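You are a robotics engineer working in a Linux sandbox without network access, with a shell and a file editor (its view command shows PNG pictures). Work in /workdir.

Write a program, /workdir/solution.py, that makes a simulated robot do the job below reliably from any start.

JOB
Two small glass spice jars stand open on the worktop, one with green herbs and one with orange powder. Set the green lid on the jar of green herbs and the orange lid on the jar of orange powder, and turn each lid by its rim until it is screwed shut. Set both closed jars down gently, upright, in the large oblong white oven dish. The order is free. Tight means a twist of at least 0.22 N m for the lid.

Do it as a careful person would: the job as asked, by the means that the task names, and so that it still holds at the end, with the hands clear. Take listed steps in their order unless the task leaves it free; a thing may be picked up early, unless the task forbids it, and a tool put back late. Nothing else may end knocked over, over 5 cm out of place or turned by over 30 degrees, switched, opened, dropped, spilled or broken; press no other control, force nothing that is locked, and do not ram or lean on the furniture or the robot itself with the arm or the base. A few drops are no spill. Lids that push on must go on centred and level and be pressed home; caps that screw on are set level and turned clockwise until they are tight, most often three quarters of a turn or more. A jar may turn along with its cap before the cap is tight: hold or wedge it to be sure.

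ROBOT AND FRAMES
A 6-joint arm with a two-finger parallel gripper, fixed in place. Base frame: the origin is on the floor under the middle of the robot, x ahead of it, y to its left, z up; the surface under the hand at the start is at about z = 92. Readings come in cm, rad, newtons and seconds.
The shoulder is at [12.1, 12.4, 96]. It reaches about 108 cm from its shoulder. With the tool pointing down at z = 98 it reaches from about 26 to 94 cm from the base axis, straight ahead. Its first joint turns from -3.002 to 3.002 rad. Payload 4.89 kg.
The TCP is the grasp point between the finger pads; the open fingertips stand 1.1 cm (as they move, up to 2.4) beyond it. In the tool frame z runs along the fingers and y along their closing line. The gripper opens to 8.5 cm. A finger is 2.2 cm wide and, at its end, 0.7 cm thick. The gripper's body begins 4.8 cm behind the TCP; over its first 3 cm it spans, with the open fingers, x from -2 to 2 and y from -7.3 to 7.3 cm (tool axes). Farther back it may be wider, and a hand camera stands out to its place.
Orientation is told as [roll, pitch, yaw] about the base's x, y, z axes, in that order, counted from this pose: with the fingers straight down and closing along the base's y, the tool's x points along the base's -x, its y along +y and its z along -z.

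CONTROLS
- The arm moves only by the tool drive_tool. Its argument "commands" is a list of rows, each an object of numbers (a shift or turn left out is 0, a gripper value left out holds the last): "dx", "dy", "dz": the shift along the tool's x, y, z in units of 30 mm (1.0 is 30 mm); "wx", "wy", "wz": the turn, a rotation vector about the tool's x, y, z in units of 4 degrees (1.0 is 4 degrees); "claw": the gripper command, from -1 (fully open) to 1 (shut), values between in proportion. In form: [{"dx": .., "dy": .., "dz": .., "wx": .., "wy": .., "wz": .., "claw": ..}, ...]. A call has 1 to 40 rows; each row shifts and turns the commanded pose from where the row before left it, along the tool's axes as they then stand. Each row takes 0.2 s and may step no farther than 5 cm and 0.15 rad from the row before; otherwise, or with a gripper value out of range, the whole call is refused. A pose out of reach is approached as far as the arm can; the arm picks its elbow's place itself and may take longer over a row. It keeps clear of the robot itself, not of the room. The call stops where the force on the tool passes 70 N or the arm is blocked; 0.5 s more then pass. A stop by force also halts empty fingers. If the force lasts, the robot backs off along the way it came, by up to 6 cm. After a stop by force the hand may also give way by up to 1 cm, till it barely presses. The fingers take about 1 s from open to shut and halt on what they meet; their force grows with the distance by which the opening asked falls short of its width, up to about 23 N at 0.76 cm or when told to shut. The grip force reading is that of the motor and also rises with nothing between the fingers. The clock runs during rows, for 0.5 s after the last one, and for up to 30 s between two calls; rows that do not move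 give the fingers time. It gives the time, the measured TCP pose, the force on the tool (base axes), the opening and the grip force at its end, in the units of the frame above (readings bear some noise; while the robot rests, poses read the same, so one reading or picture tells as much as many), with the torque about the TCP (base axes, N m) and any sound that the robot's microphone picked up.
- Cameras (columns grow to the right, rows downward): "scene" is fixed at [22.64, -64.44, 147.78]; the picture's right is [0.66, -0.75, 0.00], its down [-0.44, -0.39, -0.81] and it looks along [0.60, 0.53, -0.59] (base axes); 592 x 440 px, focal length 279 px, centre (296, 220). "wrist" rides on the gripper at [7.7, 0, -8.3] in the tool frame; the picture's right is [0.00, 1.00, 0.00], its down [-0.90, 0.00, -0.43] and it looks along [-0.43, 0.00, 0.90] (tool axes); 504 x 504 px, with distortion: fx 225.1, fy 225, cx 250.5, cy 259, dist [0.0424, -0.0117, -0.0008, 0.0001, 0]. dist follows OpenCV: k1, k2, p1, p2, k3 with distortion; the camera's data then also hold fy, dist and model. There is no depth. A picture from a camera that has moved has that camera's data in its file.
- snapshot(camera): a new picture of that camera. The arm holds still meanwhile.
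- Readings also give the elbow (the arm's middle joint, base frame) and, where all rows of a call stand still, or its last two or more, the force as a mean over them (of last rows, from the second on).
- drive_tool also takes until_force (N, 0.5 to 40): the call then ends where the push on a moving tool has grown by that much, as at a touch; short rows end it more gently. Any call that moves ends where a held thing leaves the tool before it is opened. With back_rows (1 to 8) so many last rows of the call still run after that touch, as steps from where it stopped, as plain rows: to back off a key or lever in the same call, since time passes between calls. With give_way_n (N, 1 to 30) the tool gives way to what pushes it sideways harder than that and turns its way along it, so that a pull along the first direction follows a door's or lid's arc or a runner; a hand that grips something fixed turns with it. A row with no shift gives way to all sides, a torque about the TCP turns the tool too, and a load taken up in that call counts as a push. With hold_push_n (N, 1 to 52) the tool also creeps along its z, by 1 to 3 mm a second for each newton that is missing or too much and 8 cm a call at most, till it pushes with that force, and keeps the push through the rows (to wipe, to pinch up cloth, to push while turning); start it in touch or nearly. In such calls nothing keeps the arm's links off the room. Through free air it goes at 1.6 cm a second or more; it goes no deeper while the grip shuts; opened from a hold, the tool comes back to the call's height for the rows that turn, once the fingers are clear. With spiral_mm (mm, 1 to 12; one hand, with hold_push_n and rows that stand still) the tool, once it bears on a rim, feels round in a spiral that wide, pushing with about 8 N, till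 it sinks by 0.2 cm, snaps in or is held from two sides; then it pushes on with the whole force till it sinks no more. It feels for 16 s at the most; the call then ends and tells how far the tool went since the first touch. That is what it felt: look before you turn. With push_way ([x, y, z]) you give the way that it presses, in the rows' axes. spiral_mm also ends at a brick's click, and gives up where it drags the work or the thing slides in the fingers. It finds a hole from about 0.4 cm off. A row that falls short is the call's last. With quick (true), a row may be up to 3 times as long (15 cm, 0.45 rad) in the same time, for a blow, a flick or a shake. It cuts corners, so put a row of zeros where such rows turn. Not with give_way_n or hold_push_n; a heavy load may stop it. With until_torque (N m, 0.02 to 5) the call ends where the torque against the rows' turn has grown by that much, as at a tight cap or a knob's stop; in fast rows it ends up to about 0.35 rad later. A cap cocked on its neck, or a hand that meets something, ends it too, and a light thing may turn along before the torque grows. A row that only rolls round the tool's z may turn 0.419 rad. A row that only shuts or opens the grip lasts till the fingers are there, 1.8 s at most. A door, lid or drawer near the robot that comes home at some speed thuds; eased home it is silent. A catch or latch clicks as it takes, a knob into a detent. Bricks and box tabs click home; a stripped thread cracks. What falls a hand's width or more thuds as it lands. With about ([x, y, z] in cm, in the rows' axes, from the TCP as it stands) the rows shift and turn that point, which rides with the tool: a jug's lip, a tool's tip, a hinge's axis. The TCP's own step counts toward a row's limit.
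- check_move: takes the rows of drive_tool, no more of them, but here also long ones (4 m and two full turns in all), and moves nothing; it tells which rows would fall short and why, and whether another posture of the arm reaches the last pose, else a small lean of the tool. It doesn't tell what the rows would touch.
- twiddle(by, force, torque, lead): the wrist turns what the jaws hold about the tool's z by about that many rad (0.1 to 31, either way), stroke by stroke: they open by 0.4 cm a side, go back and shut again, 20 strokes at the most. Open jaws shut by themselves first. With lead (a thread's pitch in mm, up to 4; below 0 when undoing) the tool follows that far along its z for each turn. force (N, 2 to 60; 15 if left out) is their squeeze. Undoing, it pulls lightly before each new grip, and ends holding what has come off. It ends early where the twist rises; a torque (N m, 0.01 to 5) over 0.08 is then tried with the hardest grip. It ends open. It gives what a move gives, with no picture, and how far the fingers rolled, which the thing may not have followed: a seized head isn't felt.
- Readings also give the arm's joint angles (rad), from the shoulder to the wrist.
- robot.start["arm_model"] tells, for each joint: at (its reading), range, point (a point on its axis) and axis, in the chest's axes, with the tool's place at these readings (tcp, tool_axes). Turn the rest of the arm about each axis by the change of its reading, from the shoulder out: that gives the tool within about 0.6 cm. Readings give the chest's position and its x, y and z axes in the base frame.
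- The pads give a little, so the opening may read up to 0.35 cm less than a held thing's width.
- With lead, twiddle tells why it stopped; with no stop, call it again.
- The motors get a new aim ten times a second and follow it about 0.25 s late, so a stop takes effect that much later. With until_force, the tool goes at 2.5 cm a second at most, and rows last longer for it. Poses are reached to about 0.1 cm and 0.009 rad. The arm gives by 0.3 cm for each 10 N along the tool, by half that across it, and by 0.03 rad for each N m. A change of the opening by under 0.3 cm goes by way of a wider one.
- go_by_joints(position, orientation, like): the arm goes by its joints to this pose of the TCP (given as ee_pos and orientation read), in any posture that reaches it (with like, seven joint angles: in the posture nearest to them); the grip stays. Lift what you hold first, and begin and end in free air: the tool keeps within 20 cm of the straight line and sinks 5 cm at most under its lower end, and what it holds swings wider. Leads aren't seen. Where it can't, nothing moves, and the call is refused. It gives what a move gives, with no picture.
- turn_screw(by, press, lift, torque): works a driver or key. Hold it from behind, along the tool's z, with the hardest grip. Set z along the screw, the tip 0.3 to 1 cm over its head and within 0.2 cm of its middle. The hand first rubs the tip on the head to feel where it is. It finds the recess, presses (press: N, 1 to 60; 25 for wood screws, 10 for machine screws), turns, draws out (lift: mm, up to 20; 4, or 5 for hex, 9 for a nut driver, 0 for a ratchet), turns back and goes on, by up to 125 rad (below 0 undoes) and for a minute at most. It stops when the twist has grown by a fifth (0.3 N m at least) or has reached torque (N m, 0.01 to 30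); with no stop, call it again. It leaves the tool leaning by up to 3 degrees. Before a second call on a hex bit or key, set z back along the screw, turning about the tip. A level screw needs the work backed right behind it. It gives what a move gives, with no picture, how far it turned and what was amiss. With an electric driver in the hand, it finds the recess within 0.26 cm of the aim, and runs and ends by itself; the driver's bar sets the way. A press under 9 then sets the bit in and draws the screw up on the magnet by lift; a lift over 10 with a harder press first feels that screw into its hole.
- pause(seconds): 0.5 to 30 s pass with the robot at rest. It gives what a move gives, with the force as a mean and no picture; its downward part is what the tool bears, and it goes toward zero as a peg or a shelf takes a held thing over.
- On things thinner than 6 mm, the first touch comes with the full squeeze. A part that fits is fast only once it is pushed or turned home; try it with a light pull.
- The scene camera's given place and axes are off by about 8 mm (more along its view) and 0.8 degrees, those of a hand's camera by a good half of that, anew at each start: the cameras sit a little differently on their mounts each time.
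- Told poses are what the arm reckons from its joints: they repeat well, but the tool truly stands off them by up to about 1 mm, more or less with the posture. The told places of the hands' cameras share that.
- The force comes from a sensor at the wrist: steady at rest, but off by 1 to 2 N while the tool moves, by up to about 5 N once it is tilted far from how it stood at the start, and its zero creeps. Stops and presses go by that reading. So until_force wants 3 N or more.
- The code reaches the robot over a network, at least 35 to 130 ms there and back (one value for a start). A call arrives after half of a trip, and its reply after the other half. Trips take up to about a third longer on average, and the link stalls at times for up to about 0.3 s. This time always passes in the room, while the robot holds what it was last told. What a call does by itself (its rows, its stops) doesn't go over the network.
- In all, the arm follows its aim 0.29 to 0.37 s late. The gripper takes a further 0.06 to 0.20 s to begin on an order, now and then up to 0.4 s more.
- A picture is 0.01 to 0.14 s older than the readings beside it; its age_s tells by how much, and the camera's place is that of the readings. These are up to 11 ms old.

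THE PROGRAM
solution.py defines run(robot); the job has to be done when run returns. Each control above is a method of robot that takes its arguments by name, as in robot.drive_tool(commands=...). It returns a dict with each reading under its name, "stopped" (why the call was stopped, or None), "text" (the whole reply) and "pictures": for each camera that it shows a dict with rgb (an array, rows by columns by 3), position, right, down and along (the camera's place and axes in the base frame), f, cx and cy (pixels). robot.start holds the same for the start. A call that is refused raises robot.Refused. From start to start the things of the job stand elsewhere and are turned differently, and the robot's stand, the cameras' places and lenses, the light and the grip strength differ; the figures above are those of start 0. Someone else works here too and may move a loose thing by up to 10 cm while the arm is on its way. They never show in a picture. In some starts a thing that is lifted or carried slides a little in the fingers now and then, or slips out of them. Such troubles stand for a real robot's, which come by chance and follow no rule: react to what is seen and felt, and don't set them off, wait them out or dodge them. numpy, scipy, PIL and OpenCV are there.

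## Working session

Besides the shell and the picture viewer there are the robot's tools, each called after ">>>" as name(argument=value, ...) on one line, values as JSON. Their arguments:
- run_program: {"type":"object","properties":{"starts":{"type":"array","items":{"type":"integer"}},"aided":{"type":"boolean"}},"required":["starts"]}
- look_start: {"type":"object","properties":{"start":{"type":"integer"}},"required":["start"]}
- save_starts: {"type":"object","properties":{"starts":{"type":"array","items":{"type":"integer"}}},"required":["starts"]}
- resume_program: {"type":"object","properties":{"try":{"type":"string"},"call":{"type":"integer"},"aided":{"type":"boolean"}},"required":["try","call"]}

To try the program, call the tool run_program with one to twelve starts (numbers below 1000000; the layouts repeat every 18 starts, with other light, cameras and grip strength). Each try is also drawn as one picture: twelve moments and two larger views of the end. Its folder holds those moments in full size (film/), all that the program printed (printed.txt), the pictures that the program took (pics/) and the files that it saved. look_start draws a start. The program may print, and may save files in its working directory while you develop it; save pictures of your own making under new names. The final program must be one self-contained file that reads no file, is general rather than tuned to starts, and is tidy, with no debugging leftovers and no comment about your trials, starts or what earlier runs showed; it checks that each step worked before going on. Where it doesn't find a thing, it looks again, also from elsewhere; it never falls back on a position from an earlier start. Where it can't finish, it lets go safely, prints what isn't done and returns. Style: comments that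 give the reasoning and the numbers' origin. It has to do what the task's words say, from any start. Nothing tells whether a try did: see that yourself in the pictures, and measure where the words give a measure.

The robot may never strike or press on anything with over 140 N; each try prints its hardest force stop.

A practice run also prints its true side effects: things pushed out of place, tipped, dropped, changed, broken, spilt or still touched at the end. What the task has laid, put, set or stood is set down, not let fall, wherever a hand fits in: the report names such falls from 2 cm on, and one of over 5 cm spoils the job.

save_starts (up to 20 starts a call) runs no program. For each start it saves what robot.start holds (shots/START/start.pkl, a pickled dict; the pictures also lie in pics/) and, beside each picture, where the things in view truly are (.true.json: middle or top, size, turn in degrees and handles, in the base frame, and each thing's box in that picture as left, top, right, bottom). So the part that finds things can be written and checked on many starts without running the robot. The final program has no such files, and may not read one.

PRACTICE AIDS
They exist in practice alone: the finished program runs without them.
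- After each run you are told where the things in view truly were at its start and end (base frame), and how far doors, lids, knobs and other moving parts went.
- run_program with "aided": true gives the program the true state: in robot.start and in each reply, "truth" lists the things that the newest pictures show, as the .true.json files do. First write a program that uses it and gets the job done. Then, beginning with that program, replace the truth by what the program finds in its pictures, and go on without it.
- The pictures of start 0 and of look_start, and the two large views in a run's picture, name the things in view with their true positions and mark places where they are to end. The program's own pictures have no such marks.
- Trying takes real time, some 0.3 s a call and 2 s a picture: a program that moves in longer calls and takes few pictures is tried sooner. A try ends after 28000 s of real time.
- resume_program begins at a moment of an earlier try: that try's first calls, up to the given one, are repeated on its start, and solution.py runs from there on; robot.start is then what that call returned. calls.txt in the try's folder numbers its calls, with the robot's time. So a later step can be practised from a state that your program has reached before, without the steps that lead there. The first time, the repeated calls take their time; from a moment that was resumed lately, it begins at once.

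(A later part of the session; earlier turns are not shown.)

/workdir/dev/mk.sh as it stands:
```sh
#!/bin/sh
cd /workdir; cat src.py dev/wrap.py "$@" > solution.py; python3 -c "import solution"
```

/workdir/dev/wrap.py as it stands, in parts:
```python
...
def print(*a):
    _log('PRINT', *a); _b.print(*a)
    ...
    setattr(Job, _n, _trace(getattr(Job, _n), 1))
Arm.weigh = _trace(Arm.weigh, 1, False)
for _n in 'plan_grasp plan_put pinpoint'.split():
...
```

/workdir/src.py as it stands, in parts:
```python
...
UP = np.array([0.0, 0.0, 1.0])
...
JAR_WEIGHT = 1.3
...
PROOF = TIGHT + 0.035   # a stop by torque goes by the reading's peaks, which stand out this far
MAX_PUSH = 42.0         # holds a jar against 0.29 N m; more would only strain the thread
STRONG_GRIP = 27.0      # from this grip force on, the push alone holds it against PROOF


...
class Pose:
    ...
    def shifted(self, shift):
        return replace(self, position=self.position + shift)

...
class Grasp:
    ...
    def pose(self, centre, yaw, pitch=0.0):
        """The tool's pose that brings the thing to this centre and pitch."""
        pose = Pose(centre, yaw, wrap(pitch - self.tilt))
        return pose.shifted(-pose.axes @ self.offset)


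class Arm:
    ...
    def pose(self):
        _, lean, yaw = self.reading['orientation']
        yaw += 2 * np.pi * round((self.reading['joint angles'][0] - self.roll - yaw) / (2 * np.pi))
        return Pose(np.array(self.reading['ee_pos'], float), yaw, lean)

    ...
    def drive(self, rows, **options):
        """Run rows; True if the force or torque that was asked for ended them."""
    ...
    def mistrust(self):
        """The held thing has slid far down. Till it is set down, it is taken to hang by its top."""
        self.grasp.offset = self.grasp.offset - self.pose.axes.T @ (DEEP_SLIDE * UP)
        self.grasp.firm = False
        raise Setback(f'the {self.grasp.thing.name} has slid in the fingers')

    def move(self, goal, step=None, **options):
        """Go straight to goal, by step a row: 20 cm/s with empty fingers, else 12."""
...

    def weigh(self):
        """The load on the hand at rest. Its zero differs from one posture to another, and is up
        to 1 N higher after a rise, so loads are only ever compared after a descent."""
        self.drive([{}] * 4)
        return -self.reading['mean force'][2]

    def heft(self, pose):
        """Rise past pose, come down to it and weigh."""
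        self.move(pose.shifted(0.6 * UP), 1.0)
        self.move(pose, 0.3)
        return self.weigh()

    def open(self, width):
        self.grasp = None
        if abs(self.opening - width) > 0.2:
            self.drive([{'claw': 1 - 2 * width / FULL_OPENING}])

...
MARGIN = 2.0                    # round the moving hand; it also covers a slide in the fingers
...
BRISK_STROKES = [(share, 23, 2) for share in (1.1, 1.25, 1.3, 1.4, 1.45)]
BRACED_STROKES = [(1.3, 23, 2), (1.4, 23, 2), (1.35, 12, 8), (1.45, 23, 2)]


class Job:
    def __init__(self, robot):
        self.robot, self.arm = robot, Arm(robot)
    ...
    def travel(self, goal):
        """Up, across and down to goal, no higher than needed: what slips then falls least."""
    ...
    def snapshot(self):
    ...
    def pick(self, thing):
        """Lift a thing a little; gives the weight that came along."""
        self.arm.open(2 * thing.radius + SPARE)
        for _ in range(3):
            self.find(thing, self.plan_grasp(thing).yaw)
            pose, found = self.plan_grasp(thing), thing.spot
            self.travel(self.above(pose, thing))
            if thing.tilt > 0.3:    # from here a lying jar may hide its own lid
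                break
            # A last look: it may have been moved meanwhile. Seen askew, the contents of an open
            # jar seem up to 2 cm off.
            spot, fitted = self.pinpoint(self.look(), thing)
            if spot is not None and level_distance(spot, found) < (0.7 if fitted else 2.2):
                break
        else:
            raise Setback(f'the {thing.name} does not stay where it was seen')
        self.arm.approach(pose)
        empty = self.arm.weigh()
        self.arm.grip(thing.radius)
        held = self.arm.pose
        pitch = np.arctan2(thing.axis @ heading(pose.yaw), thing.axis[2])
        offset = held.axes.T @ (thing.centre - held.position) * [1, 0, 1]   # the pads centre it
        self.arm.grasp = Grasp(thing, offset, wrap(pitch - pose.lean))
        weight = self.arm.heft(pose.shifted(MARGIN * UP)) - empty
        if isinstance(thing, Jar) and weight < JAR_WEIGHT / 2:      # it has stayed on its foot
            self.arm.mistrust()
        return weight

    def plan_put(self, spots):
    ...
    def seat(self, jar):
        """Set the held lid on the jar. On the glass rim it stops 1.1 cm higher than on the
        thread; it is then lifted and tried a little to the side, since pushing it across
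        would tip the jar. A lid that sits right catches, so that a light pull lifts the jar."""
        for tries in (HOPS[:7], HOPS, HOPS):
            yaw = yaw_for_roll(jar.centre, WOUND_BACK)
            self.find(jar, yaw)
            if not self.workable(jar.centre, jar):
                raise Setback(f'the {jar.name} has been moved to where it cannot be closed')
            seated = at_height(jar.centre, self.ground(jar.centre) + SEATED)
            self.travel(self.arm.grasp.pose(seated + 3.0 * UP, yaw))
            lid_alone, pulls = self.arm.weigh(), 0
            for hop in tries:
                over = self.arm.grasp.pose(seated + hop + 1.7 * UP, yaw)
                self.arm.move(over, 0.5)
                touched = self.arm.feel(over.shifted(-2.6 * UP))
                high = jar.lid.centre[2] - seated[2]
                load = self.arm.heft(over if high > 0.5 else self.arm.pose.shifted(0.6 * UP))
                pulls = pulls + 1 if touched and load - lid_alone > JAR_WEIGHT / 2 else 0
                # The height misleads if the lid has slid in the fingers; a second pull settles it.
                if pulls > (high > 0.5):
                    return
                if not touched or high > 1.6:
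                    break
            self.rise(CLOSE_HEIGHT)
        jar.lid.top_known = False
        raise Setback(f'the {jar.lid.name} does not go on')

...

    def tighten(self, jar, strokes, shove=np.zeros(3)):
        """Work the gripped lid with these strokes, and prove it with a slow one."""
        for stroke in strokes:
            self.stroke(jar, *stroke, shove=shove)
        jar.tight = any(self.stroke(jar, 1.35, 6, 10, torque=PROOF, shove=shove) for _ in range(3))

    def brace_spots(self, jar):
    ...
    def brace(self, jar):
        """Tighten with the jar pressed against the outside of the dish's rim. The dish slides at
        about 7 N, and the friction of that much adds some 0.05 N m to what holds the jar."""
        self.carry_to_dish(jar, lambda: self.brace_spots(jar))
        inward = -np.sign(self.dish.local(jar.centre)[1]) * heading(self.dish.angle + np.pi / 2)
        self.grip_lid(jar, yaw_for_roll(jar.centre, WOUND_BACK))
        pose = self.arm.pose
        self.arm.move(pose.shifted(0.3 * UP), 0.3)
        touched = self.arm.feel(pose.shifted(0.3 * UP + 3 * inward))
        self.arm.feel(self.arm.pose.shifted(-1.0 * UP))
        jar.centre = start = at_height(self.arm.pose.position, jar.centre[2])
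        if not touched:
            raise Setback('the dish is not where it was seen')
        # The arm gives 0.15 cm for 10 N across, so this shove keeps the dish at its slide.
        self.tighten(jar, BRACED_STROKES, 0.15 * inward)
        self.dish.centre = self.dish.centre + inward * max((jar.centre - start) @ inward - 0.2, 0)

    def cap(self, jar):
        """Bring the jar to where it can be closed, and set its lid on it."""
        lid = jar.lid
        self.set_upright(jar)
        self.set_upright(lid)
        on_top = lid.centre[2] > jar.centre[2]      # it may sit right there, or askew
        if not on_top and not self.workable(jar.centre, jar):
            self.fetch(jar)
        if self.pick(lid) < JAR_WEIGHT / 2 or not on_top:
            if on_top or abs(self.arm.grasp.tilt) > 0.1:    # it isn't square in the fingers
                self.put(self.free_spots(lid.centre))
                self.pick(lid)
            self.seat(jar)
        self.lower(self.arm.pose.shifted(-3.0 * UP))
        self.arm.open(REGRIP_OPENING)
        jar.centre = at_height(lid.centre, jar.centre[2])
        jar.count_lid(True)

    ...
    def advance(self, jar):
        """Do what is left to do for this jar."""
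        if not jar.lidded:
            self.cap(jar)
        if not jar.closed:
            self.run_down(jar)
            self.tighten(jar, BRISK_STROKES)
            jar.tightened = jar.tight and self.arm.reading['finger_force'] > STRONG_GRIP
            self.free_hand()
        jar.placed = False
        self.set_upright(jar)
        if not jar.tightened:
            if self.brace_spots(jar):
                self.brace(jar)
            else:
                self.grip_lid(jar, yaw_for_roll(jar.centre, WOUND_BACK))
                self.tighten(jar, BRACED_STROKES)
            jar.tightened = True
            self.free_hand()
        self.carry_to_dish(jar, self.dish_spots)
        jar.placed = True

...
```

```bash
cd /workdir && cp src.py dev/src_v3.py && python3 - <<'EOF'
s = open('src.py').read()
def rep(a, b):
    global s
    assert s.count(a) == 1, (s.count(a), a)
    s = s.replace(a, b)

rep('''STRONG_GRIP = 27.0      # from this grip force on, the push alone holds it against PROOF
''', '''STRONG_GRIP = 31.0      # from this grip force on, the pads pass on that much of a push
''')

rep('''    def weigh(self):
        """The load on the hand at rest. Its zero differs from one posture to another, and is up
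        to 1 N higher after a rise, so loads are only ever compared after a descent."""
        self.drive([{}] * 4)
        return -self.reading['mean force'][2]

    def heft(self, pose):
        """Rise past pose, come down to it and weigh."""
        self.move(pose.shifted(0.6 * UP), 1.0)
        self.move(pose, 0.3)
        return self.weigh()
''', '''    def weigh(self, pose, times=3):
        """The mean load on the hand at pose. The sensor's zero differs by up to 1 N between a rise
        and a descent, and by 0.3 N from one descent to the next, so the hand comes down anew for
        each reading."""
        loads = []
        for _ in range(times):
            self.move(pose.shifted(0.6 * UP), 1.0)
            self.move(pose, 0.3)
            self.drive([{}] * 4)
            loads.append(-self.reading['mean force'][2])
        return np.mean(loads)

    def bears_jar(self, pose, before, expected):
        """Whether the load at pose is a jar's weight more than before. One reading is enough
        to confirm what is expected; it takes four clear ones to refute it."""
        if (self.weigh(pose, 1) - before > JAR_WEIGHT / 2) == expected:
            return expected
        return self.weigh(pose, 4) - before > JAR_WEIGHT * (1 / 3 if expected else 2 / 3)
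''')

rep('''        """Lift a thing a little; gives the weight that came along."""''',
    '''        """Lift a thing a little; True if a jar's weight came along."""''')
rep('''        empty = self.arm.weigh()
''', '''        empty = self.arm.weigh(pose)
''')
rep('''        weight = self.arm.heft(pose.shifted(MARGIN * UP)) - empty
        if isinstance(thing, Jar) and weight < JAR_WEIGHT / 2:      # it has stayed on its foot
            self.arm.mistrust()
        return weight
''', '''        heavy = self.arm.bears_jar(pose.shifted(MARGIN * UP), empty, isinstance(thing, Jar))
        if isinstance(thing, Jar) and not heavy:    # it has stayed on its foot
            self.arm.mistrust()
        return heavy
''')
rep('''        if self.pick(lid) < JAR_WEIGHT / 2 or not on_top:
''', '''        if not self.pick(lid) or not on_top:
''')

rep('''            self.travel(self.arm.grasp.pose(seated + 3.0 * UP, yaw))
            lid_alone, pulls = self.arm.weigh(), 0
''', '''            hover = self.arm.grasp.pose(seated + 3.0 * UP, yaw)
            self.travel(hover)
            lid_alone = self.arm.weigh(hover)
''')
rep('''                load = self.arm.heft(over if high > 0.5 else self.arm.pose.shifted(0.6 * UP))
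                pulls = pulls + 1 if touched and load - lid_alone > JAR_WEIGHT / 2 else 0
                # The height misleads if the lid has slid in the fingers; a second pull settles it.
                if pulls > (high > 0.5):
                    return
                if not touched or high > 1.6:
                    break
''', '''                # The height alone would mislead if the lid has slid in the fingers.
                if self.arm.bears_jar(self.arm.pose.shifted(0.6 * UP), lid_alone, high < 0.55):
                    return
                if not touched or high > 1.6:
                    break
''')

rep('''    def tighten(self, jar, strokes, shove=np.zeros(3)):
        """Work the gripped lid with these strokes, and prove it with a slow one."""
        for stroke in strokes:
            self.stroke(jar, *stroke, shove=shove)
        jar.tight = any(self.stroke(jar, 1.35, 6, 10, torque=PROOF, shove=shove) for _ in range(3))
''', '''    def tighten(self, jar, strokes, inward=np.zeros(3)):
        """Work the gripped lid with these strokes, and prove it with a slow one. A braced jar is
        shoved inward before each, till the dish has given way as far as it may."""
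        start = jar.centre

        def shove():
            return SHOVE * inward * ((jar.centre - start) @ inward < DISH_SHIFT)

        for stroke in strokes:
            self.stroke(jar, *stroke, shove=shove())
        jar.tight = any(self.stroke(jar, *PROVING_STROKE, torque=PROOF, shove=shove())
                        for _ in range(3))

    def last_strokes(self):
        """Each round of strokes gains a little more, so a weak grip makes up to three."""
        lacking = STRONG_GRIP - self.arm.reading['finger_force']
        return BRACED_STROKES * int(np.clip(np.ceil(lacking / 4), 1, 3))
''')
rep('''        # The arm gives 0.15 cm for 10 N across, so this shove keeps the dish at its slide.
        self.tighten(jar, BRACED_STROKES, 0.15 * inward)
''', '''        self.tighten(jar, self.last_strokes(), inward)
''')
rep('''                self.tighten(jar, BRACED_STROKES)
''', '''                self.tighten(jar, self.last_strokes())
''')
rep('''BRACED_STROKES = [(1.3, 23, 2), (1.4, 23, 2), (1.35, 12, 8), (1.45, 23, 2)]
''', '''BRACED_STROKES = [(1.3, 23, 2), (1.4, 23, 2), (1.35, 12, 8), (1.45, 23, 2)]
PROVING_STROKE = (1.35, 6, 10)
SHOVE = 0.15        # the arm gives this much for 10 N across: it keeps the dish at its slide
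DISH_SHIFT = 1.3    # for each jar; the dish has to end within 5 cm of its place
''')
open('src.py', 'w').write(s)
EOF
sed -n '/    def seat/,/    def grip_lid/p' src.py; awk 'length>100' src.py; sed -i 's/^Arm.weigh = _trace(Arm.weigh, 1, False)/Arm.weigh = _trace(Arm.weigh, 2, False); Arm.bears_jar = _trace(Arm.bears_jar, 2, False)/' dev/wrap.py; sh dev/mk.sh
```

```text
    def seat(self, jar):
        """Set the held lid on the jar. On the glass rim it stops 1.1 cm higher than on the
        thread; it is then lifted and tried a little to the side, since pushing it across
        would tip the jar. A lid that sits right catches, so that a light pull lifts the jar."""
        for tries in (HOPS[:7], HOPS, HOPS):
            yaw = yaw_for_roll(jar.centre, WOUND_BACK)
            self.find(jar, yaw)
            if not self.workable(jar.centre, jar):
                raise Setback(f'the {jar.name} has been moved to where it cannot be closed')
            seated = at_height(jar.centre, self.ground(jar.centre) + SEATED)
            hover = self.arm.grasp.pose(seated + 3.0 * UP, yaw)
            self.travel(hover)
            lid_alone = self.arm.weigh(hover)
            for hop in tries:
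                over = self.arm.grasp.pose(seated + hop + 1.7 * UP, yaw)
                self.arm.move(over, 0.5)
                touched = self.arm.feel(over.shifted(-2.6 * UP))
                high = jar.lid.centre[2] - seated[2]
                # The height alone would mislead if the lid has slid in the fingers.
                if self.arm.bears_jar(self.arm.pose.shifted(0.6 * UP), lid_alone, high < 0.55):
                    return
                if not touched or high > 1.6:
                    break
            self.rise(CLOSE_HEIGHT)
        jar.lid.top_known = False
        raise Setback(f'the {jar.lid.name} does not go on')

    def grip_lid(self, jar, yaw):
```

```bash
cd /workdir && python3 - <<'EOF'
s = open('src.py').read()
a = '''                # The height alone would mislead if the lid has slid in the fingers.
                if self.arm.bears_jar(self.arm.pose.shifted(0.6 * UP), lid_alone, high < 0.55):
                    return
'''
b = '''                # The height alone would mislead if the lid has slid in the fingers.
                dropped_on = touched and high < 0.55
                if self.arm.bears_jar(self.arm.pose.shifted(0.6 * UP), lid_alone, dropped_on):
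                    return
'''
assert s.count(a) == 1
open('src.py', 'w').write(s.replace(a, b))
EOF
sh dev/mk.sh
```

```text
(no output)
```

>>> run_program(starts=[54,57,62,63,64,65,66,67], aided=true)

```text
start 54: the program ran to its end; ended at 1153 s after 653 calls; force stops 0; side effects: none; picture: runs/057_start54/film.png
truly, at the start (base frame, cm): spice jar middle [81.4, -14.0, 97.0], turned -74.0 degrees; spice jar middle [75.0, -2.4, 97.0], turned -159.0 degrees; oven dish middle [64.4, -43.5, 95.0], turned 147.0 degrees; lid middle [75.7, 6.4, 92.9], turned -45.0 degrees
truly, at the end (base frame, cm): spice jar middle [66.1, -48.3, 97.6], turned -18.0 degrees; spice jar middle [57.5, -43.2, 97.6], turned 98.0 degrees; oven dish middle [61.9, -45.8, 95.0], turned 150.0 degrees; lid middle [66.1, -48.3, 102.1], turned 132.0 degrees; lid middle [57.5, -43.2, 102.1], turned -145.0 degrees; sweet pepper tuna can lid middle [92.4, -60.6, 100.2], turned -51.0 degrees; ring-pull sweet pepper tuna can middle [92.4, -60.6, 98.4], turned -51.0 degrees; ring-pull hot pepper tuna can middle [92.5, -60.7, 94.1], turned -47.0 degrees
truly, parts that move: sweet pepper tuna can ring pull turns from 0 (shut) to 95 (open) degrees: -0 at the start, -0 to -0 on the way, -0 at the end
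[o 255 False G20]
Trying again: the jar of orange powder has slid in the fingers.
[o 258 False G19]
[g 257 False G20]
Trying again: the fingers closed to 0.0 cm, not 3.9.
[g 259 False G20]
Trying again: the jar of green herbs has slid in the fingers.
The jar of orange powder is NOT DONE: its lid was not felt to take 0.22 N m.
The jar of green herbs is NOT DONE: its lid was not felt to take 0.22 N m.

start 57: the program ran to its end; ended at 653 s after 508 calls; force stops 0; side effects: spice jar tipped; picture: runs/057_start57/film.png
truly, at the start (base frame, cm): spice jar middle [91.6, -24.2, 97.0], turned -151.0 degrees; spice jar middle [73.1, -18.5, 97.0], turned -172.0 degrees; oven dish middle [52.2, -51.0, 95.0], turned -1.0 degrees
truly, at the end (base frame, cm): spice jar middle [75.3, -17.9, 94.2], turned 123.0 degrees; spice jar middle [47.1, -52.2, 97.6], turned -114.0 degrees; oven dish middle [51.8, -52.4, 95.0], turned 1.0 degrees; lid middle [47.1, -52.2, 102.1], turned 21.0 degrees; sweet pepper tuna can lid middle [88.9, -64.2, 100.2], turned -51.0 degrees; ring-pull sweet pepper tuna can middle [88.9, -64.2, 98.4], turned -51.0 degrees
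truly, parts that move: cutlery drawer slides from 0 (shut) to 400 (open) mm: 0 at the start, 0 to 0 on the way, 0 at the end; towel drawer slides from 0 (shut) to 400 (open) mm: 0 at the start, 0 to 0 on the way, 0 at the end
[o 259 True G26]
[o 261 True G27]
Trying again: the green lid does not screw down.
Trying again: the green lid does not stay where it was seen.
Trying again: the green lid does not stay where it was seen.
Trying again: the green lid does not stay where it was seen.
Trying again: the green lid does not stay where it was seen.
Trying again: the green lid does not stay where it was seen.
Trying again: the green lid does not stay where it was seen.
Trying again: the green lid does not stay where it was seen.
The jar of orange powder is done.
The jar of green herbs is NOT DONE: its lid is not screwed on; its lid was not felt to take 0.22 N m; it does not stand in the dish.

start 62: the program ran to its end; ended at 761 s after 462 calls; force stops 0; side effects: none; picture: runs/057_start62/film.png
truly, at the start (base frame, cm): spice jar middle [70.4, -32.2, 97.0], turned 159.0 degrees; spice jar middle [73.5, -17.7, 97.0], turned -117.0 degrees; oven dish middle [38.3, -35.5, 95.0], turned 125.0 degrees
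truly, at the end (base frame, cm): spice jar middle [38.7, -40.5, 97.6], turned 172.0 degrees; spice jar middle [33.3, -32.6, 97.6], turned -140.0 degrees; oven dish middle [35.8, -36.5, 95.0], turned 127.0 degrees; lid middle [33.3, -32.6, 102.1], turned -57.0 degrees; lid middle [38.7, -40.5, 102.1], turned 118.0 degrees
truly, parts that move: sweet pepper tuna can ring pull turns from 0 (shut) to 95 (open) degrees: -0 at the start, -0 to -0 on the way, -0 at the end
[o 258 True G24]
[o 259 True G25]
[g 262 True G25]
[g 263 True G24]
The jar of orange powder is done.
The jar of green herbs is done.

start 63: the program ran to its end; ended at 471 s after 288 calls; force stops 0; side effects: none; picture: runs/057_start63/film.png
truly, at the start (base frame, cm): spice jar middle [64.4, -18.4, 97.0], turned 125.0 degrees; spice jar middle [58.8, -6.6, 97.0], turned 175.0 degrees; oven dish middle [41.4, -30.2, 95.0], turned 99.0 degrees; lid middle [65.1, 2.9, 92.9], turned -45.0 degrees; lid middle [81.3, -13.4, 92.9], turned -45.0 degrees
truly, at the end (base frame, cm): spice jar middle [42.2, -35.2, 97.6], turned -120.0 degrees; spice jar middle [41.6, -24.6, 97.6], turned -56.0 degrees; oven dish middle [41.4, -30.2, 95.0], turned 99.0 degrees; lid middle [42.2, -35.2, 102.1], turned -104.0 degrees; lid middle [41.6, -24.6, 102.1], turned 98.0 degrees
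truly, parts that move: sweet pepper tuna can ring pull turns from 0 (shut) to 95 (open) degrees: -0 at the start, -0 to -0 on the way, -0 at the end
[o 260 True G39]
[g 260 True G39]
The jar of orange powder is done.
The jar of green herbs is done.

start 64: the program ran to its end; ended at 418 s after 270 calls; force stops 0; side effects: none; picture: runs/057_start64/film.png
truly, at the start (base frame, cm): spice jar middle [74.5, -21.9, 97.0], turned 89.0 degrees; spice jar middle [69.2, -16.2, 97.0], turned 75.0 degrees; oven dish middle [40.2, -41.3, 95.0], turned -152.0 degrees
truly, at the end (base frame, cm): spice jar middle [35.8, -43.6, 97.6], turned -93.0 degrees; spice jar middle [44.6, -39.0, 97.6], turned -144.0 degrees; oven dish middle [40.2, -41.3, 95.0], turned -152.0 degrees; lid middle [44.6, -39.0, 102.1], turned 103.0 degrees; lid middle [35.8, -43.6, 102.1], turned 101.0 degrees
truly, parts that move: sweet pepper tuna can ring pull turns from 0 (shut) to 95 (open) degrees: -0 at the start, -0 to -0 on the way, -0 at the end; cutlery drawer slides from 0 (shut) to 400 (open) mm: 0 at the start, 0 to 0 on the way, 0 at the end; towel drawer slides from 0 (shut) to 400 (open) mm: 0 at the start, 0 to 0 on the way, 0 at the end; unsalted corn tuna can ring pull turns from 0 (shut) to 95 (open) degrees: -0 at the start, -0 to -0 on the way, -0 at the end
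[o 262 True G42]
[g 263 True G43]
The jar of orange powder is done.
The jar of green herbs is done.

start 65: the program ran to its end; ended at 856 s after 502 calls; force stops 0; side effects: none; picture: runs/057_start65/film.png
truly, at the start (base frame, cm): spice jar middle [84.4, -18.2, 97.0], turned -26.0 degrees; spice jar middle [59.4, -9.6, 97.0], turned 29.0 degrees; oven dish middle [67.2, -44.4, 95.0], turned -168.0 degrees
truly, at the end (base frame, cm): spice jar middle [62.4, -48.5, 97.6], turned 32.0 degrees; spice jar middle [72.3, -46.0, 97.6], turned 117.0 degrees; oven dish middle [67.1, -47.3, 95.0], turned -165.0 degrees; lid middle [62.4, -48.5, 102.1], turned 11.0 degrees; lid middle [72.3, -46.0, 102.1], turned 53.0 degrees; sweet pepper tuna can ring pull middle [84.5, -60.4, 100.4], turned to -0.0 degrees (shut 0.0, open 95.0); sweet pepper tuna can lid middle [85.3, -60.7, 100.2], turned -51.0 degrees; ring-pull sweet pepper tuna can middle [85.3, -60.7, 98.4], turned -51.0 degrees; ring-pull hot pepper tuna can middle [85.4, -60.7, 94.1], turned -47.0 degrees; unsalted corn tuna can ring pull middle [90.9, -64.6, 96.1], turned to -0.0 degrees (shut 0.0, open 95.0); unsalted corn tuna can lid middle [91.7, -64.9, 95.9], turned -49.0 degrees; ring-pull unsalted corn tuna can middle [91.7, -64.9, 94.1], turned -49.0 degrees; measuring jug middle [98.4, -33.2, 98.3], turned -51.0 degrees; grey bowl middle [101.3, -54.7, 94.8], turned -45.0 degrees; white ramekin middle [89.8, -75.0, 93.8], turned -45.0 degrees
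truly, parts that move: sweet pepper tuna can ring pull turns from 0 (shut) to 95 (open) degrees: -0 at the start, -0 to -0 on the way, -0 at the end; cutlery drawer slides from 0 (shut) to 400 (open) mm: 0 at the start, 0 to 0 on the way, 0 at the end; towel drawer slides from 0 (shut) to 400 (open) mm: 0 at the start, 0 to 0 on the way, 0 at the end; unsalted corn tuna can ring pull turns from 0 (shut) to 95 (open) degrees: -0 at the start, -0 to -0 on the way, -0 at the end
[o 257 False G22]
[o 259 True G21]
[g 257 False G20]
[g 260 True G22]
The jar of orange powder is done.
The jar of green herbs is done.

start 66: the program ran to its end; ended at 765 s after 467 calls; force stops 0; side effects: none; picture: runs/057_start66/film.png
truly, at the start (base frame, cm): spice jar middle [79.6, -16.7, 97.0], turned -41.0 degrees; spice jar middle [65.3, -9.9, 97.0], turned 177.0 degrees; oven dish middle [63.9, -49.1, 95.0], turned 109.0 degrees
truly, at the end (base frame, cm): spice jar middle [65.5, -53.8, 97.6], turned -143.0 degrees; spice jar middle [61.7, -44.5, 97.6], turned 29.0 degrees; oven dish middle [63.7, -49.1, 95.0], turned 111.0 degrees; lid middle [65.5, -53.8, 102.1], turned -33.0 degrees; lid middle [61.7, -44.5, 102.1], turned -179.0 degrees; sweet pepper tuna can ring pull middle [91.6, -60.3, 100.4], turned to -0.0 degrees (shut 0.0, open 95.0); sweet pepper tuna can lid middle [92.4, -60.6, 100.2], turned -51.0 degrees; ring-pull sweet pepper tuna can middle [92.4, -60.6, 98.4], turned -51.0 degrees; ring-pull hot pepper tuna can middle [92.5, -60.7, 94.1], turned -47.0 degrees; unsalted corn tuna can lid middle [98.8, -64.8, 95.9], turned -49.0 degrees
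truly, parts that move: sweet pepper tuna can ring pull turns from 0 (shut) to 95 (open) degrees: -0 at the start, -0 to -0 on the way, -0 at the end; unsalted corn tuna can ring pull turns from 0 (shut) to 95 (open) degrees: -0 at the start, -0 to -0 on the way, -0 at the end
[o 258 True G30]
[o 262 True G27]
[g 260 True G29]
[g 261 True G30]
Trying again: the jar of green herbs has slid in the fingers.
The jar of orange powder is done.
The jar of green herbs is done.

start 67: the program ran to its end; ended at 432 s after 273 calls; force stops 0; side effects: none; picture: runs/057_start67/film.png
truly, at the start (base frame, cm): spice jar middle [84.7, -34.0, 97.0], turned 24.0 degrees; spice jar middle [76.6, -16.3, 97.0], turned 33.0 degrees; oven dish middle [53.2, -54.7, 95.0], turned -95.0 degrees; lid middle [68.6, -0.7, 92.9], turned -45.0 degrees
truly, at the end (base frame, cm): spice jar middle [52.7, -59.6, 97.6], turned 139.0 degrees; spice jar middle [53.5, -49.6, 97.6], turned 170.0 degrees; oven dish middle [53.2, -54.7, 95.0], turned -95.0 degrees; lid middle [52.7, -59.6, 102.1], turned 74.0 degrees; lid middle [53.5, -49.6, 102.1], turned 94.0 degrees; sweet pepper tuna can ring pull middle [84.5, -67.4, 100.4], turned to -0.0 degrees (shut 0.0, open 95.0); sweet pepper tuna can lid middle [85.4, -67.7, 100.2], turned -51.0 degrees; ring-pull sweet pepper tuna can middle [85.4, -67.7, 98.4], turned -51.0 degrees; ring-pull hot pepper tuna can middle [85.4, -67.8, 94.1], turned -47.0 degrees
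truly, parts that move: sweet pepper tuna can ring pull turns from 0 (shut) to 95 (open) degrees: -0 at the start, -0 to -0 on the way, -0 at the end; unsalted corn tuna can ring pull turns from 0 (shut) to 95 (open) degrees: -0 at the start, -0 to -0 on the way, -0 at the end
[o 263 True G38]
[g 260 True G38]
The jar of orange powder is done.
The jar of green herbs is done.
```

```bash
cd /workdir && awk '/> cap <jar of green/{p=1} p' runs/057_start57/log.txt | cut -c1-230 | sed 's/ o [-0-9. ]* F/ F/; s/STOP[0-9]*: force on tool c/STOP/' | awk '/does not stay/{n++} n<1' | grep -v "^ *#[0-9]* [1-4] t .* s 73" | head -110
```

```text
 > cap <jar of green herbs [ 90.98 -24.04  97.  ] ax[0. 0. 1.]>
  > set_upright <jar of green herbs [ 90.98 -24.04  97.  ] ax[0. 0. 1.]>
  > set_upright <green lid [ 88.4 -13.2  92.9] ax[0. 0. 1.]>
  > fetch <jar of green herbs [ 90.98 -24.04  97.  ] ax[0. 0. 1.]>
   > pick <jar of green herbs [ 90.98 -24.04  97.  ] ax[0. 0. 1.]>
    = plan_grasp <jar of green herbs [ 90.98 -24.04  97.  ] ax[0. 0. 1.]> -> P([ 90.91 -23.71  98.86] y1.77 l0.26)
    > find <jar of green herbs [ 90.98 -24.04  97.  ] ax[0. 0. 1.]> 1.77
     #204 1 t 332.4 47.09 -52.26 108.19 F -0.1 -0.2 -0.1 M 0.03 -0.03 -0.01 op 6.67 0.1 j6 -2.602  s 47.1 -52.2 97.6 -114.0 0 l 47.1 -52.2 102.1 21.0 0
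     #205 14 t 335.9 87.34 -16.98 108.16 F -0.2 -0.2 0.3 M 0.04 -0.04 0.01 op 6.67 0.1 j6 -2.342 
     #206 1 t 336.8 87.97 -17.35 107.19 F -0.2 0.0 -0.2 M 0.0 -0.04 0.01 op 6.67 0.0 j6 -2.346 
     #207 snap 21
     = pinpoint V21 <jar of green herbs [ 90.98 -24.04  97.  ] ax[0. 0. 1.]> -> [[ 91.61 -24.18  98.5 ],True]
    = plan_grasp <jar of green herbs [ 91.61 -24.18  97.  ] ax[0. 0. 1.]> -> P([ 91.47 -23.87  98.86] y1.97 l0.26)
    #208 3 t 338.6 91.48 -23.86 107.24 F -0.5 0.2 -0.1 M -0.04 -0.09 0.04 op 6.67 0.1 j6 -2.367  s 91.6 -24.2 97.0 -151.0 0
    #209 4 until_f=6.00 t 340.1 91.5 -23.86 105.64 F -0.4 0.2 -0.2 M -0.05 -0.07 0.04 op 6.67 0.1 j6 -2.367  s 91.6 -24.2 97.0 -151.0 0
    #210 snap 22
    = pinpoint V22 <jar of green herbs [ 91.61 -24.18  97.  ] ax[0. 0. 1.]> -> [[ 91.22 -23.43  98.5 ],False]
    #211 14 until_f=6.00 t 343.8 91.4 -23.84 98.82 F -0.5 -0.1 -0.6 M -0.01 -0.09 0.06 op 6.67 0.0 j6 -2.36  s 91.6 -24.2 97.0 -151.0 0
     #212 1 t 344.7 91.52 -23.86 99.44 F -0.4 0.2 -0.3 M -0.06 -0.08 0.04 op 6.67 0.1 j6 -2.358  s 91.6 -24.2 97.0 -151.0 0
     #213 2 t 345.9 91.51 -23.86 98.84 F -0.1 0.2 0.1 M -0.04 -0.02 0.03 op 6.67 0.0 j6 -2.368  s 91.6 -24.2 97.0 -151.0 0
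     #214 4 t 347.4 91.51 -23.86 98.85 F -0.1 0.4 0.0 M -0.07 -0.03 0.04 op 6.67 0.1 j6 -2.368  s 91.6 -24.2 97.0 -151.0 0
     #215 1 t 348.3 91.38 -23.87 99.47 F -0.6 -0.2 -0.5 M 0.01 -0.09 0.05 op 6.67 0.1 j6 -2.37  s 91.6 -24.2 97.0 -151.0 0
     #216 3 t 349.6 91.52 -23.88 98.86 F -0.7 0.0 0.2 M 0.01 -0.11 0.07 op 6.67 0.1 j6 -2.368  s 91.6 -24.2 97.0 -151.0 0
     #217 4 t 351.1 91.52 -23.89 98.86 F -0.6 -0.3 0.2 M 0.06 -0.1 0.07 op 6.67 0.0 j6 -2.368  s 91.6 -24.2 97.0 -151.0 0
     #218 1 t 352.0 91.47 -23.86 99.5 F -0.4 0.0 -0.4 M -0.02 -0.07 0.03 op 6.67 0.1 j6 -2.36  s 91.6 -24.2 97.0 -151.0 0
     #219 3 t 353.3 91.49 -23.87 98.85 F -0.7 0.0 0.0 M -0.01 -0.11 0.06 op 6.67 0.3 j6 -2.368  s 91.6 -24.2 97.0 -151.0 0
     #220 4 t 354.8 91.49 -23.87 98.85 F -0.4 0.4 -0.1 M -0.06 -0.07 0.05 op 6.67 0.1 j6 -2.368  s 91.6 -24.2 97.0 -151.0 0
    = weigh  -> 0.00
    #221 1 t 357.0 91.49 -23.87 98.86 F -0.6 0.4 0.0 M -0.06 -0.08 0.05 op 4.29 26.1 j6 -2.368  s 91.6 -24.2 97.0 -151.0 0
      #222 3 t 358.3 91.49 -23.87 101.34 F -0.7 -0.1 -1.6 M 0.0 -0.12 0.05 op 4.29 26.6 j6 -2.368  s 91.7 -24.2 99.5 -151.0 0
      #223 2 t 359.4 91.53 -23.87 101.0 F -0.2 0.0 -1.4 M -0.01 -0.03 0.04 op 4.29 27.0 j6 -2.36  s 91.7 -24.2 99.1 -151.0 0
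      #224 4 t 360.9 91.53 -23.87 101.0 F 0.0 0.2 -1.4 M -0.03 0.0 0.02 op 4.29 26.8 j6 -2.36  s 91.7 -24.2 99.1 -151.0 0
     = weigh 1 -> 1.62
    = bears_jar 0.00 True -> True
   < pick True
   > put a16
    = plan_put a16 -> P([ 74.87 -17.69  98.86] y1.96 l0.26)
    #225 1 t 362.3 91.48 -23.87 101.26 F -0.3 -0.3 -1.5 M 0.03 -0.06 0.05 op 4.29 26.5 j6 -2.36  s 91.6 -24.2 99.4 -151.0 0
    #226 8 t 364.6 74.84 -17.7 101.41 F -0.1 0.0 -1.5 M -0.02 -0.03 0.04 op 4.29 26.2 j6 -2.354  s 75.0 -18.1 99.5 -152.0 1
    #227 40 until_f=4.00 t 369.4 74.84 -17.7 98.89 F -0.3 -0.1 0.1 M -0.01 -0.08 0.05 op 4.29 25.9 j6 -2.354 STOP21: force on tool  s 75.0 -18.1 97.0 -152.0 0
    #228 34 until_f=4.00 t 370.7 74.86 -17.7 98.89 F -0.5 -0.3 0.0 M 0.01 -0.15 0.06 op 4.29 26.1 j6 -2.347 STOP s 75.0 -18.1 97.0 -152.0 0
    #229 1 t 372.2 74.86 -17.7 98.89 F -0.7 0.0 -0.3 M -0.02 -0.11 0.06 op 6.73 0.0 j6 -2.347  s 75.0 -18.1 97.0 -152.0 0
    #230 5 t 373.9 74.87 -17.69 105.66 F -0.5 0.2 -0.5 M -0.06 -0.1 0.05 op 6.73 0.1 j6 -2.347  s 75.0 -18.1 97.0 -152.0 0
  > pick <green lid [ 88.4 -13.2  92.9] ax[0. 0. 1.]>
   #231 1 t 375.6 74.87 -17.69 105.64 F -0.5 -0.3 -0.6 M 0.01 -0.1 0.05 op 6.34 0.1 j6 -2.347  s 75.0 -18.1 97.0 -152.0 0
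   = plan_grasp <green lid [ 88.4 -13.2  92.9] ax[0. 0. 1.]> -> P([ 88.4  -13.2   94.46] y1.88 l0.00)
   > find <green lid [ 88.4 -13.2  92.9] ax[0. 0. 1.]> 1.88
    #232 1 t 376.6 74.86 -17.7 107.22 F -0.3 0.0 -0.5 M -0.03 -0.06 0.03 op 6.34 0.1 j6 -2.347  s 75.0 -18.1 97.0 -152.0 0
    #233 4 t 378.2 85.96 -6.18 107.21 F -0.2 0.1 -0.2 M 0.0 -0.04 0.0 op 6.34 0.1 j6 -2.133 
    #234 snap 23
     = fit_lid [V23] green lid [ 88.4 -13.4  92.9] [0. 0. 1.] a2 -> [[ 88.34 -13.35  92.9 ],[0. 0. 1.],0.53]
    = pinpoint V23 <green lid [ 88.4 -13.2  92.9] ax[0. 0. 1.]> -> [[ 88.34 -13.35  92.9 ],True]
   = plan_grasp <green lid [ 88.34 -13.35  92.9 ] ax[0. 0. 1.]> -> P([ 88.34 -13.35  94.46] y1.88 l0.00)
   #235 2 t 379.7 88.33 -13.46 107.21 F -0.1 -0.5 -0.3 M 0.05 -0.05 0.01 op 6.34 0.0 j6 -2.203  l 88.4 -13.4 92.9 -45.0 0
   #236 20 until_f=6.00 t 384.4 88.33 -13.45 97.24 F -0.1 0.1 0.0 M -0.01 -0.03 0.02 op 6.34 0.0 j6 -2.201  l 88.4 -13.4 92.9 -45.0 0
   #237 snap 24
    = fit_lid [V24] green lid [ 88.26 -13.23  92.9 ] [0. 0. 1.] a2 -> [[ 88.31 -13.33  92.9 ],[0. 0. 1.],0.47]
   = pinpoint V24 <green lid [ 88.34 -13.35  92.9 ] ax[0. 0. 1.]> -> [[ 88.31 -13.33  92.9 ],True]
   #238 6 until_f=6.00 t 386.5 88.37 -13.31 94.49 F -0.5 -0.1 0.0 M 0.03 -0.09 0.01 op 6.34 0.1 j6 -2.199  l 88.4 -13.4 92.9 -45.0 0
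    #239 1 t 387.4 88.36 -13.32 95.03 F -0.1 0.5 0.0 M -0.05 -0.03 -0.01 op 6.34 0.1 j6 -2.199  l 88.4 -13.4 92.9 -45.0 0
    #240 2 t 388.5 88.32 -13.42 94.46 F -0.2 0.0 0.2 M 0.01 -0.05 0.01 op 6.34 0.1 j6 -2.201  l 88.4 -13.4 92.9 -45.0 0
    #241 4 t 390.0 88.32 -13.41 94.48 F -0.3 -0.5 0.3 M 0.08 -0.05 0.01 op 6.34 0.0 j6 -2.201  l 88.4 -13.4 92.9 -45.0 0
    #242 1 t 390.9 88.33 -13.34 95.05 F -0.7 -0.3 -0.2 M 0.06 -0.12 -0.01 op 6.34 0.1 j6 -2.199  l 88.4 -13.4 92.9 -45.0 0
    #243 2 t 392.0 88.33 -13.36 94.48 F -0.2 -0.2 0.1 M 0.03 -0.05 0.02 op 6.34 0.0 j6 -2.201  l 88.4 -13.4 92.9 -45.0 0
    #244 4 t 393.5 88.33 -13.35 94.49 F -0.2 -0.1 0.2 M 0.02 -0.06 0.02 op 6.34 0.0 j6 -2.201  l 88.4 -13.4 92.9 -45.0 0
    #245 1 t 394.5 88.38 -13.35 95.05 F -0.3 -0.1 0.3 M 0.01 -0.05 -0.01 op 6.34 0.0 j6 -2.208  l 88.4 -13.4 92.9 -45.0 0
    #246 2 t 395.6 88.34 -13.36 94.42 F -0.1 -0.6 -0.1 M 0.09 -0.03 0.02 op 6.34 0.1 j6 -2.199  l 88.4 -13.4 92.9 -45.0 0
    #247 4 t 397.1 88.33 -13.37 94.44 F -0.5 -0.3 -0.1 M 0.04 -0.09 0.01 op 6.34 0.1 j6 -2.199  l 88.4 -13.4 92.9 -45.0 0
   = weigh  -> -0.21
   #248 1 t 398.7 88.33 -13.37 94.43 F -0.5 0.0 -0.1 M 0.01 -0.07 0.01 op 3.83 26.4 j6 -2.199  l 88.4 -13.4 92.9 -45.0 0
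     #249 3 t 400.0 88.33 -13.27 97.09 F -0.2 0.0 -0.3 M -0.01 -0.04 -0.01 op 3.83 27.1 j6 -2.199  l 88.3 -13.3 95.5 -45.0 0
     #250 3 t 401.3 88.34 -13.4 96.49 F -0.7 0.0 0.1 M 0.0 -0.12 0.01 op 3.83 27.0 j6 -2.199  l 88.4 -13.5 94.9 -45.0 0
     #251 4 t 402.8 88.34 -13.4 96.5 F -0.8 0.0 0.1 M 0.0 -0.13 0.02 op 3.83 26.7 j6 -2.199  l 88.4 -13.5 94.9 -45.0 0
    = weigh 1 -> -0.04
   = bears_jar -0.21 False -> False
  < pick False
  > seat <jar of green herbs [ 74.99 -18.01  97.  ] ax[-0.  0.  1.]>
   > find <jar of green herbs [ 74.99 -18.01  97.  ] ax[-0.  0.  1.]> 2.16
    #252 5 t 404.5 88.42 -13.38 107.07 F -0.3 -0.6 -0.5 M 0.1 -0.05 0.0 op 3.83 26.6 j6 -2.199  l 88.4 -13.5 105.5 -45.0 1
    #253 8 t 406.8 70.77 -11.99 107.15 F -0.4 0.3 -0.1 M -0.03 -0.06 0.0 op 3.83 26.9 j6 -2.55  l 70.8 -12.1 105.6 -29.0 0
    #254 snap 25
    = fit_lid [V] green lid [ 70.76 -11.98 105.62] [-0.  0.  1.] a2 -> [[ 70.73 -12.   105.59],[-0.  0.  1.],0.57]
    = pinpoint V25 <jar of green herbs [ 74.99 -18.01  97.  ] ax[-0.  0.  1.]> -> [[ 74.95 -18.05  98.5 ],True]
   #255 3 t 408.6 75.03 -18.11 107.21 F -0.4 0.4 -0.6 M -0.05 -0.06 0.0 op 3.83 26.8 j6 -2.608  s 75.0 -18.1 97.0 -152.0 0 l 75.1 -18.2 105.6 -29.0 0
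   #256 2 until_f=6.00 t 409.7 75.02 -17.98 106.34 F -0.3 0.0 0.2 M 0.01 -0.06 0.02 op 3.83 26.7 j6 -2.595  s 75.0 -18.1 97.0 -152.0 0 l 75.1 -18.0 104.8 -29.0 0
    #257 1 t 410.6 74.91 -18.08 106.96 F -0.5 0.0 -0.1 M 0.01 -0.09 0.0 op 3.83 27.1 j6 -2.602  s 75.0 -18.1 97.0 -152.0 0 l 75.0 -18.2 105.4 -29.0 0
    #258 3 t 411.9 75.03 -18.06 106.33 F -0.5 0.0 0.4 M 0.01 -0.09 0.01 op 3.83 26.6 j6 -2.597  s 75.0 -18.1 97.0 -152.0 0 l 75.1 -18.1 105.2 -30.0 0
    #259 4 t 413.4 75.03 -18.06 106.35 F -0.5 -0.2 -0.1 M 0.04 -0.09 0.01 op 3.83 27.0 j6 -2.597  s 75.0 -18.1 97.0 -152.0 0 l 75.1 -18.1 105.2 -30.0 0
    #260 1 t 414.3 75.02 -18.08 106.96 F -0.1 -0.4 -0.2 M 0.08 -0.04 0.01 op 3.83 27.2 j6 -2.606  s 75.0 -18.1 97.0 -152.0 0 l 75.1 -18.1 105.8 -30.0 0
    #261 3 t 415.6 75.02 -18.02 106.4 F -0.4 0.2 0.2 M -0.02 -0.07 0.02 op 3.83 27.0 j6 -2.604  s 75.0 -18.1 97.0 -152.0 0 l 75.1 -18.1 105.2 -30.0 1
    #262 4 t 417.3 75.02 -18.02 106.41 F -0.4 0.2 0.1 M -0.02 -0.08 0.01 op 3.83 27.3 j6 -2.604  s 75.0 -18.1 97.0 -152.0 0 l 75.1 -18.1 105.2 -30.0 1
    #263 1 t 418.2 75.03 -18.02 106.9 F -0.4 -0.4 -0.5 M 0.06 -0.06 0.0 op 3.83 26.8 j6 -2.597  s 75.0 -18.1 97.0 -152.0 0 l 75.1 -18.1 105.8 -31.0 0
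    #264 2 t 419.3 74.9 -18.11 106.4 F -0.2 -0.1 -0.3 M 0.02 -0.04 0.02 op 3.83 27.0 j6 -2.595  s 75.0 -18.1 97.0 -152.0 0 l 75.0 -18.2 105.3 -31.0 0
    #265 4 t 420.8 74.9 -18.1 106.4 F -0.1 0.3 -0.3 M -0.03 -0.02 0.02 op 3.83 26.9 j6 -2.595  s 75.0 -18.1 97.0 -152.0 0 l 75.0 -18.2 105.3 -31.0 0
   = weigh  -> -0.03
   #266 3 t 422.1 75.04 -17.98 105.01 F -0.2 0.2 0.3 M -0.02 -0.04 0.01 op 3.83 27.5 j6 -2.604  s 75.0 -18.1 97.0 -152.0 0 l 75.1 -18.0 103.8 -30.0 1
   #267 18 until_f=4.00 t 426.4 75.05 -17.98 102.91 F -0.4 0.3 0.5 M -0.03 -0.08 0.02 op 3.83 26.9 j6 -2.602 STOP18: force on tool  s 75.1 -18.0 97.0 -152.0 0 l 75.1 -18.0 101.8 -30.0 0
     #268 2 t 427.5 75.03 -17.99 104.04 F -0.5 0.1 -1.3 M 0.0 -0.1 -0.01 op 3.83 27.1 j6 -2.602  s 75.1 -18.0 98.1 -152.0 0 l 75.1 -18.0 102.9 -30.0 0
     #269 2 t 428.6 75.03 -17.97 103.52 F -0.4 0.2 -1.1 M -0.02 -0.07 0.01 op 3.83 27.0 j6 -2.602  s 75.1 -18.0 97.6 -152.0 0 l 75.1 -18.0 102.4 -30.0 0
     #270 4 t 430.1 75.03 -17.97 103.54 F -0.2 0.1 -1.4 M -0.01 -0.05 0.01 op 3.83 26.3 j6 -2.602  s 75.1 -18.0 97.6 -152.0 0 l 75.1 -18.0 102.4 -30.0 0
    = weigh 1 -> 1.15
   = bears_jar -0.03 True -> True
  #271 20 until_f=4.00 t 432.3 75.0 -18.0 102.91 F -0.9 -0.4 0.5 M 0.05 -0.03 0.02 op 3.83 26.4 j6 -2.604 STOP s 75.1 -18.0 97.0 -152.0 0 l 75.0 -18.0 101.8 -30.0 0
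  #272 16 until_f=4.00 t 433.5 75.03 -18.0 102.9 F -0.5 -0.2 0.5 M 0.05 0.0 0.02 op 3.83 27.4 j6 -2.602 STOP s 75.1 -18.0 97.0 -152.0 0 l 75.1 -18.0 101.7 -30.0 0
  #273 1 t 434.8 75.04 -18.0 102.87 F -0.4 -0.2 -1.4 M 0.06 -0.13 0.02 op 5.51 0.0 j6 -2.604  s 74.1 -18.7 97.1 -152.0 5 l 74.4 -18.5 101.8 -30.0 5
 > run_down <jar of green herbs [ 74.99 -18.01  97.2 ] ax[-0.  0.  1.]>
  > grip_lid <jar of green herbs [ 74.99 -18.01  97.2 ] ax[-0.  0.  1.]> 2.16
 PRINT Trying again: the green lid does not screw down.
 STATE 275
 #276 1 t 439.3 75.03 -17.99 103.51 F -0.4 -0.2 0.0 M 0.05 -0.07 0.0 op 6.77 0.0 j6 -2.604  s 75.3 -17.9 94.2 123.0 90
```

View /workdir/runs/057_start57/film.png

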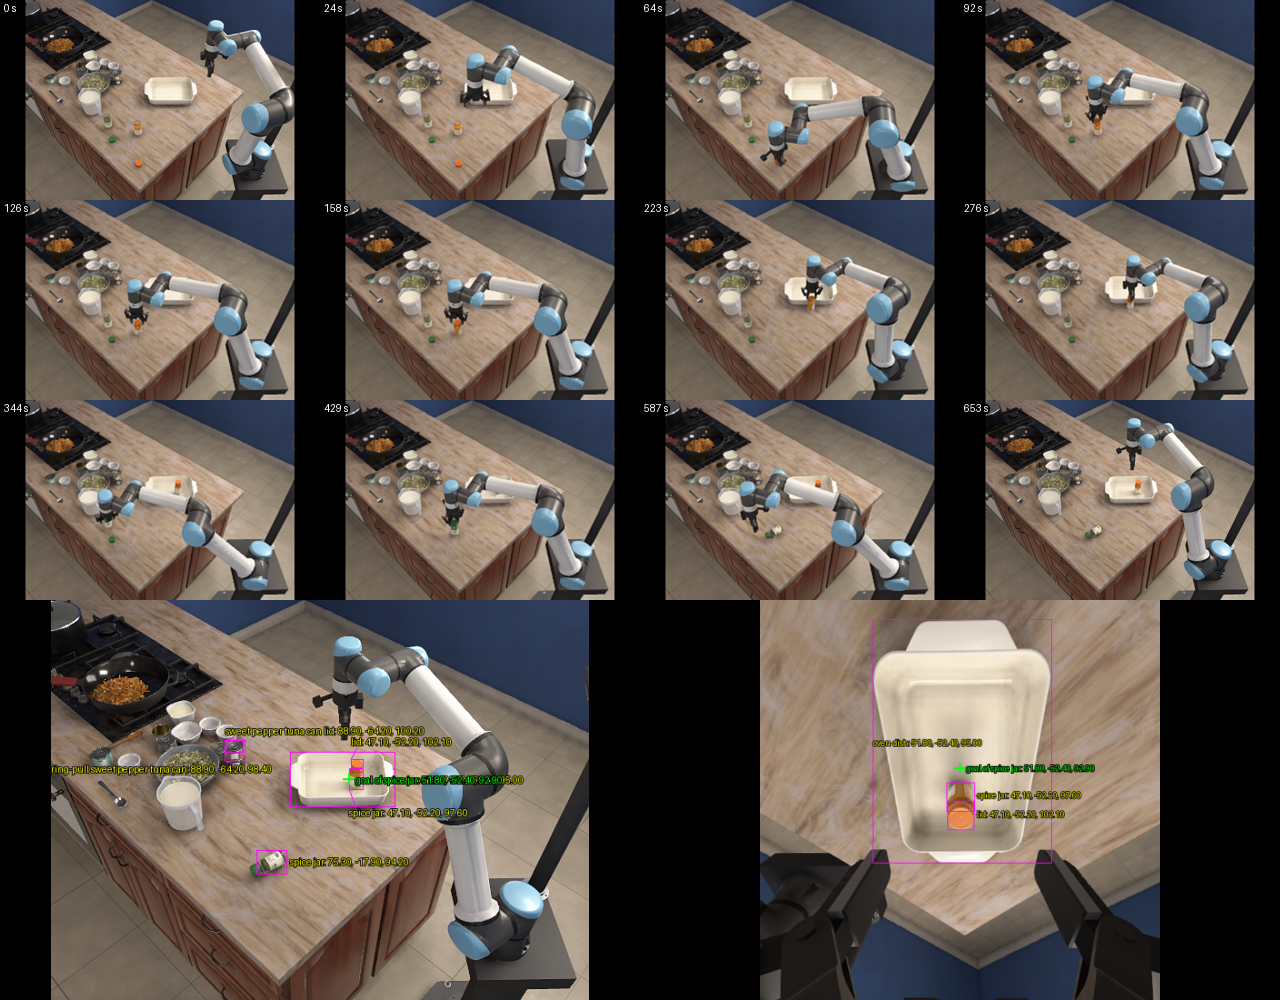

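```bash
cd /workdir && grep "#27[1-6] " runs/057_start57/log.txt | cut -c1-260; cat src.py dev/wrap.py > solution.py; cat >> solution.py <<'EOF'

def _run(robot):
    a = Arm(robot)
    def show(tag):
        r = a.reading
        _b.print(tag, r['ee_pos'], r['ft_force'], r['opening'], r['finger_force'], [(t['name'], t['centre'], t.get('yaw'), t.get('tilt')) for t in r['truth'] if t['name'] in ('lid', 'spice jar') and abs(t['centre'][0] - 75) < 12])
    a.drive([{'claw': 1 - 2 * 5.5 / 8.5}]); show('open')
    robot.snapshot(camera='wrist')
    for k in range(3):
        a.drive([{}] * 2); show('wait')
    robot.snapshot(camera='wrist'); robot.snapshot(camera='scene')
EOF
```

```text
  #271 20 until_f=4.00 t 432.3 75.0 -18.0 102.91 o -0.003 0.007 2.159 F -0.9 -0.4 0.5 M 0.05 -0.03 0.02 op 3.83 26.4 j6 -2.604 STOP8: force on tool c s 75.1 -18.0 97.0 -152.0 0 l 75.0 -18.0 101.8 -30.0 0
  #272 16 until_f=4.00 t 433.5 75.03 -18.0 102.9 o -0.001 0.005 2.159 F -0.5 -0.2 0.5 M 0.05 0.0 0.02 op 3.83 27.4 j6 -2.602 STOP3: force on tool c s 75.1 -18.0 97.0 -152.0 0 l 75.1 -18.0 101.7 -30.0 0
  #273 1 t 434.8 75.04 -18.0 102.87 o -0.001 0.005 2.159 F -0.4 -0.2 -1.4 M 0.06 -0.13 0.02 op 5.51 0.0 j6 -2.604  s 74.1 -18.7 97.1 -152.0 5 l 74.4 -18.5 101.8 -30.0 5
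   #274 1 t 435.9 75.03 -18.0 103.48 o -0.002 -0.003 2.159 F 0.0 -0.1 -0.1 M 0.02 -0.01 0.01 op 5.54 0.0 j6 -2.604  s 73.4 -19.1 97.2 -153.0 15 l 74.4 -18.5 101.8 -31.0 15
   #275 1 t 437.8 75.03 -17.99 103.5 o -0.002 -0.003 2.159 F -0.8 -0.4 0.1 M 0.05 -0.12 0.0 op 4.16 25.8 j6 -2.604  s 73.7 -18.8 97.2 -153.0 19 l 75.1 -18.0 101.7 -32.0 19
 #276 1 t 439.3 75.03 -17.99 103.51 o -0.002 -0.003 2.159 F -0.4 -0.2 0.0 M 0.05 -0.07 0.0 op 6.77 0.0 j6 -2.604  s 75.3 -17.9 94.2 123.0 90
```

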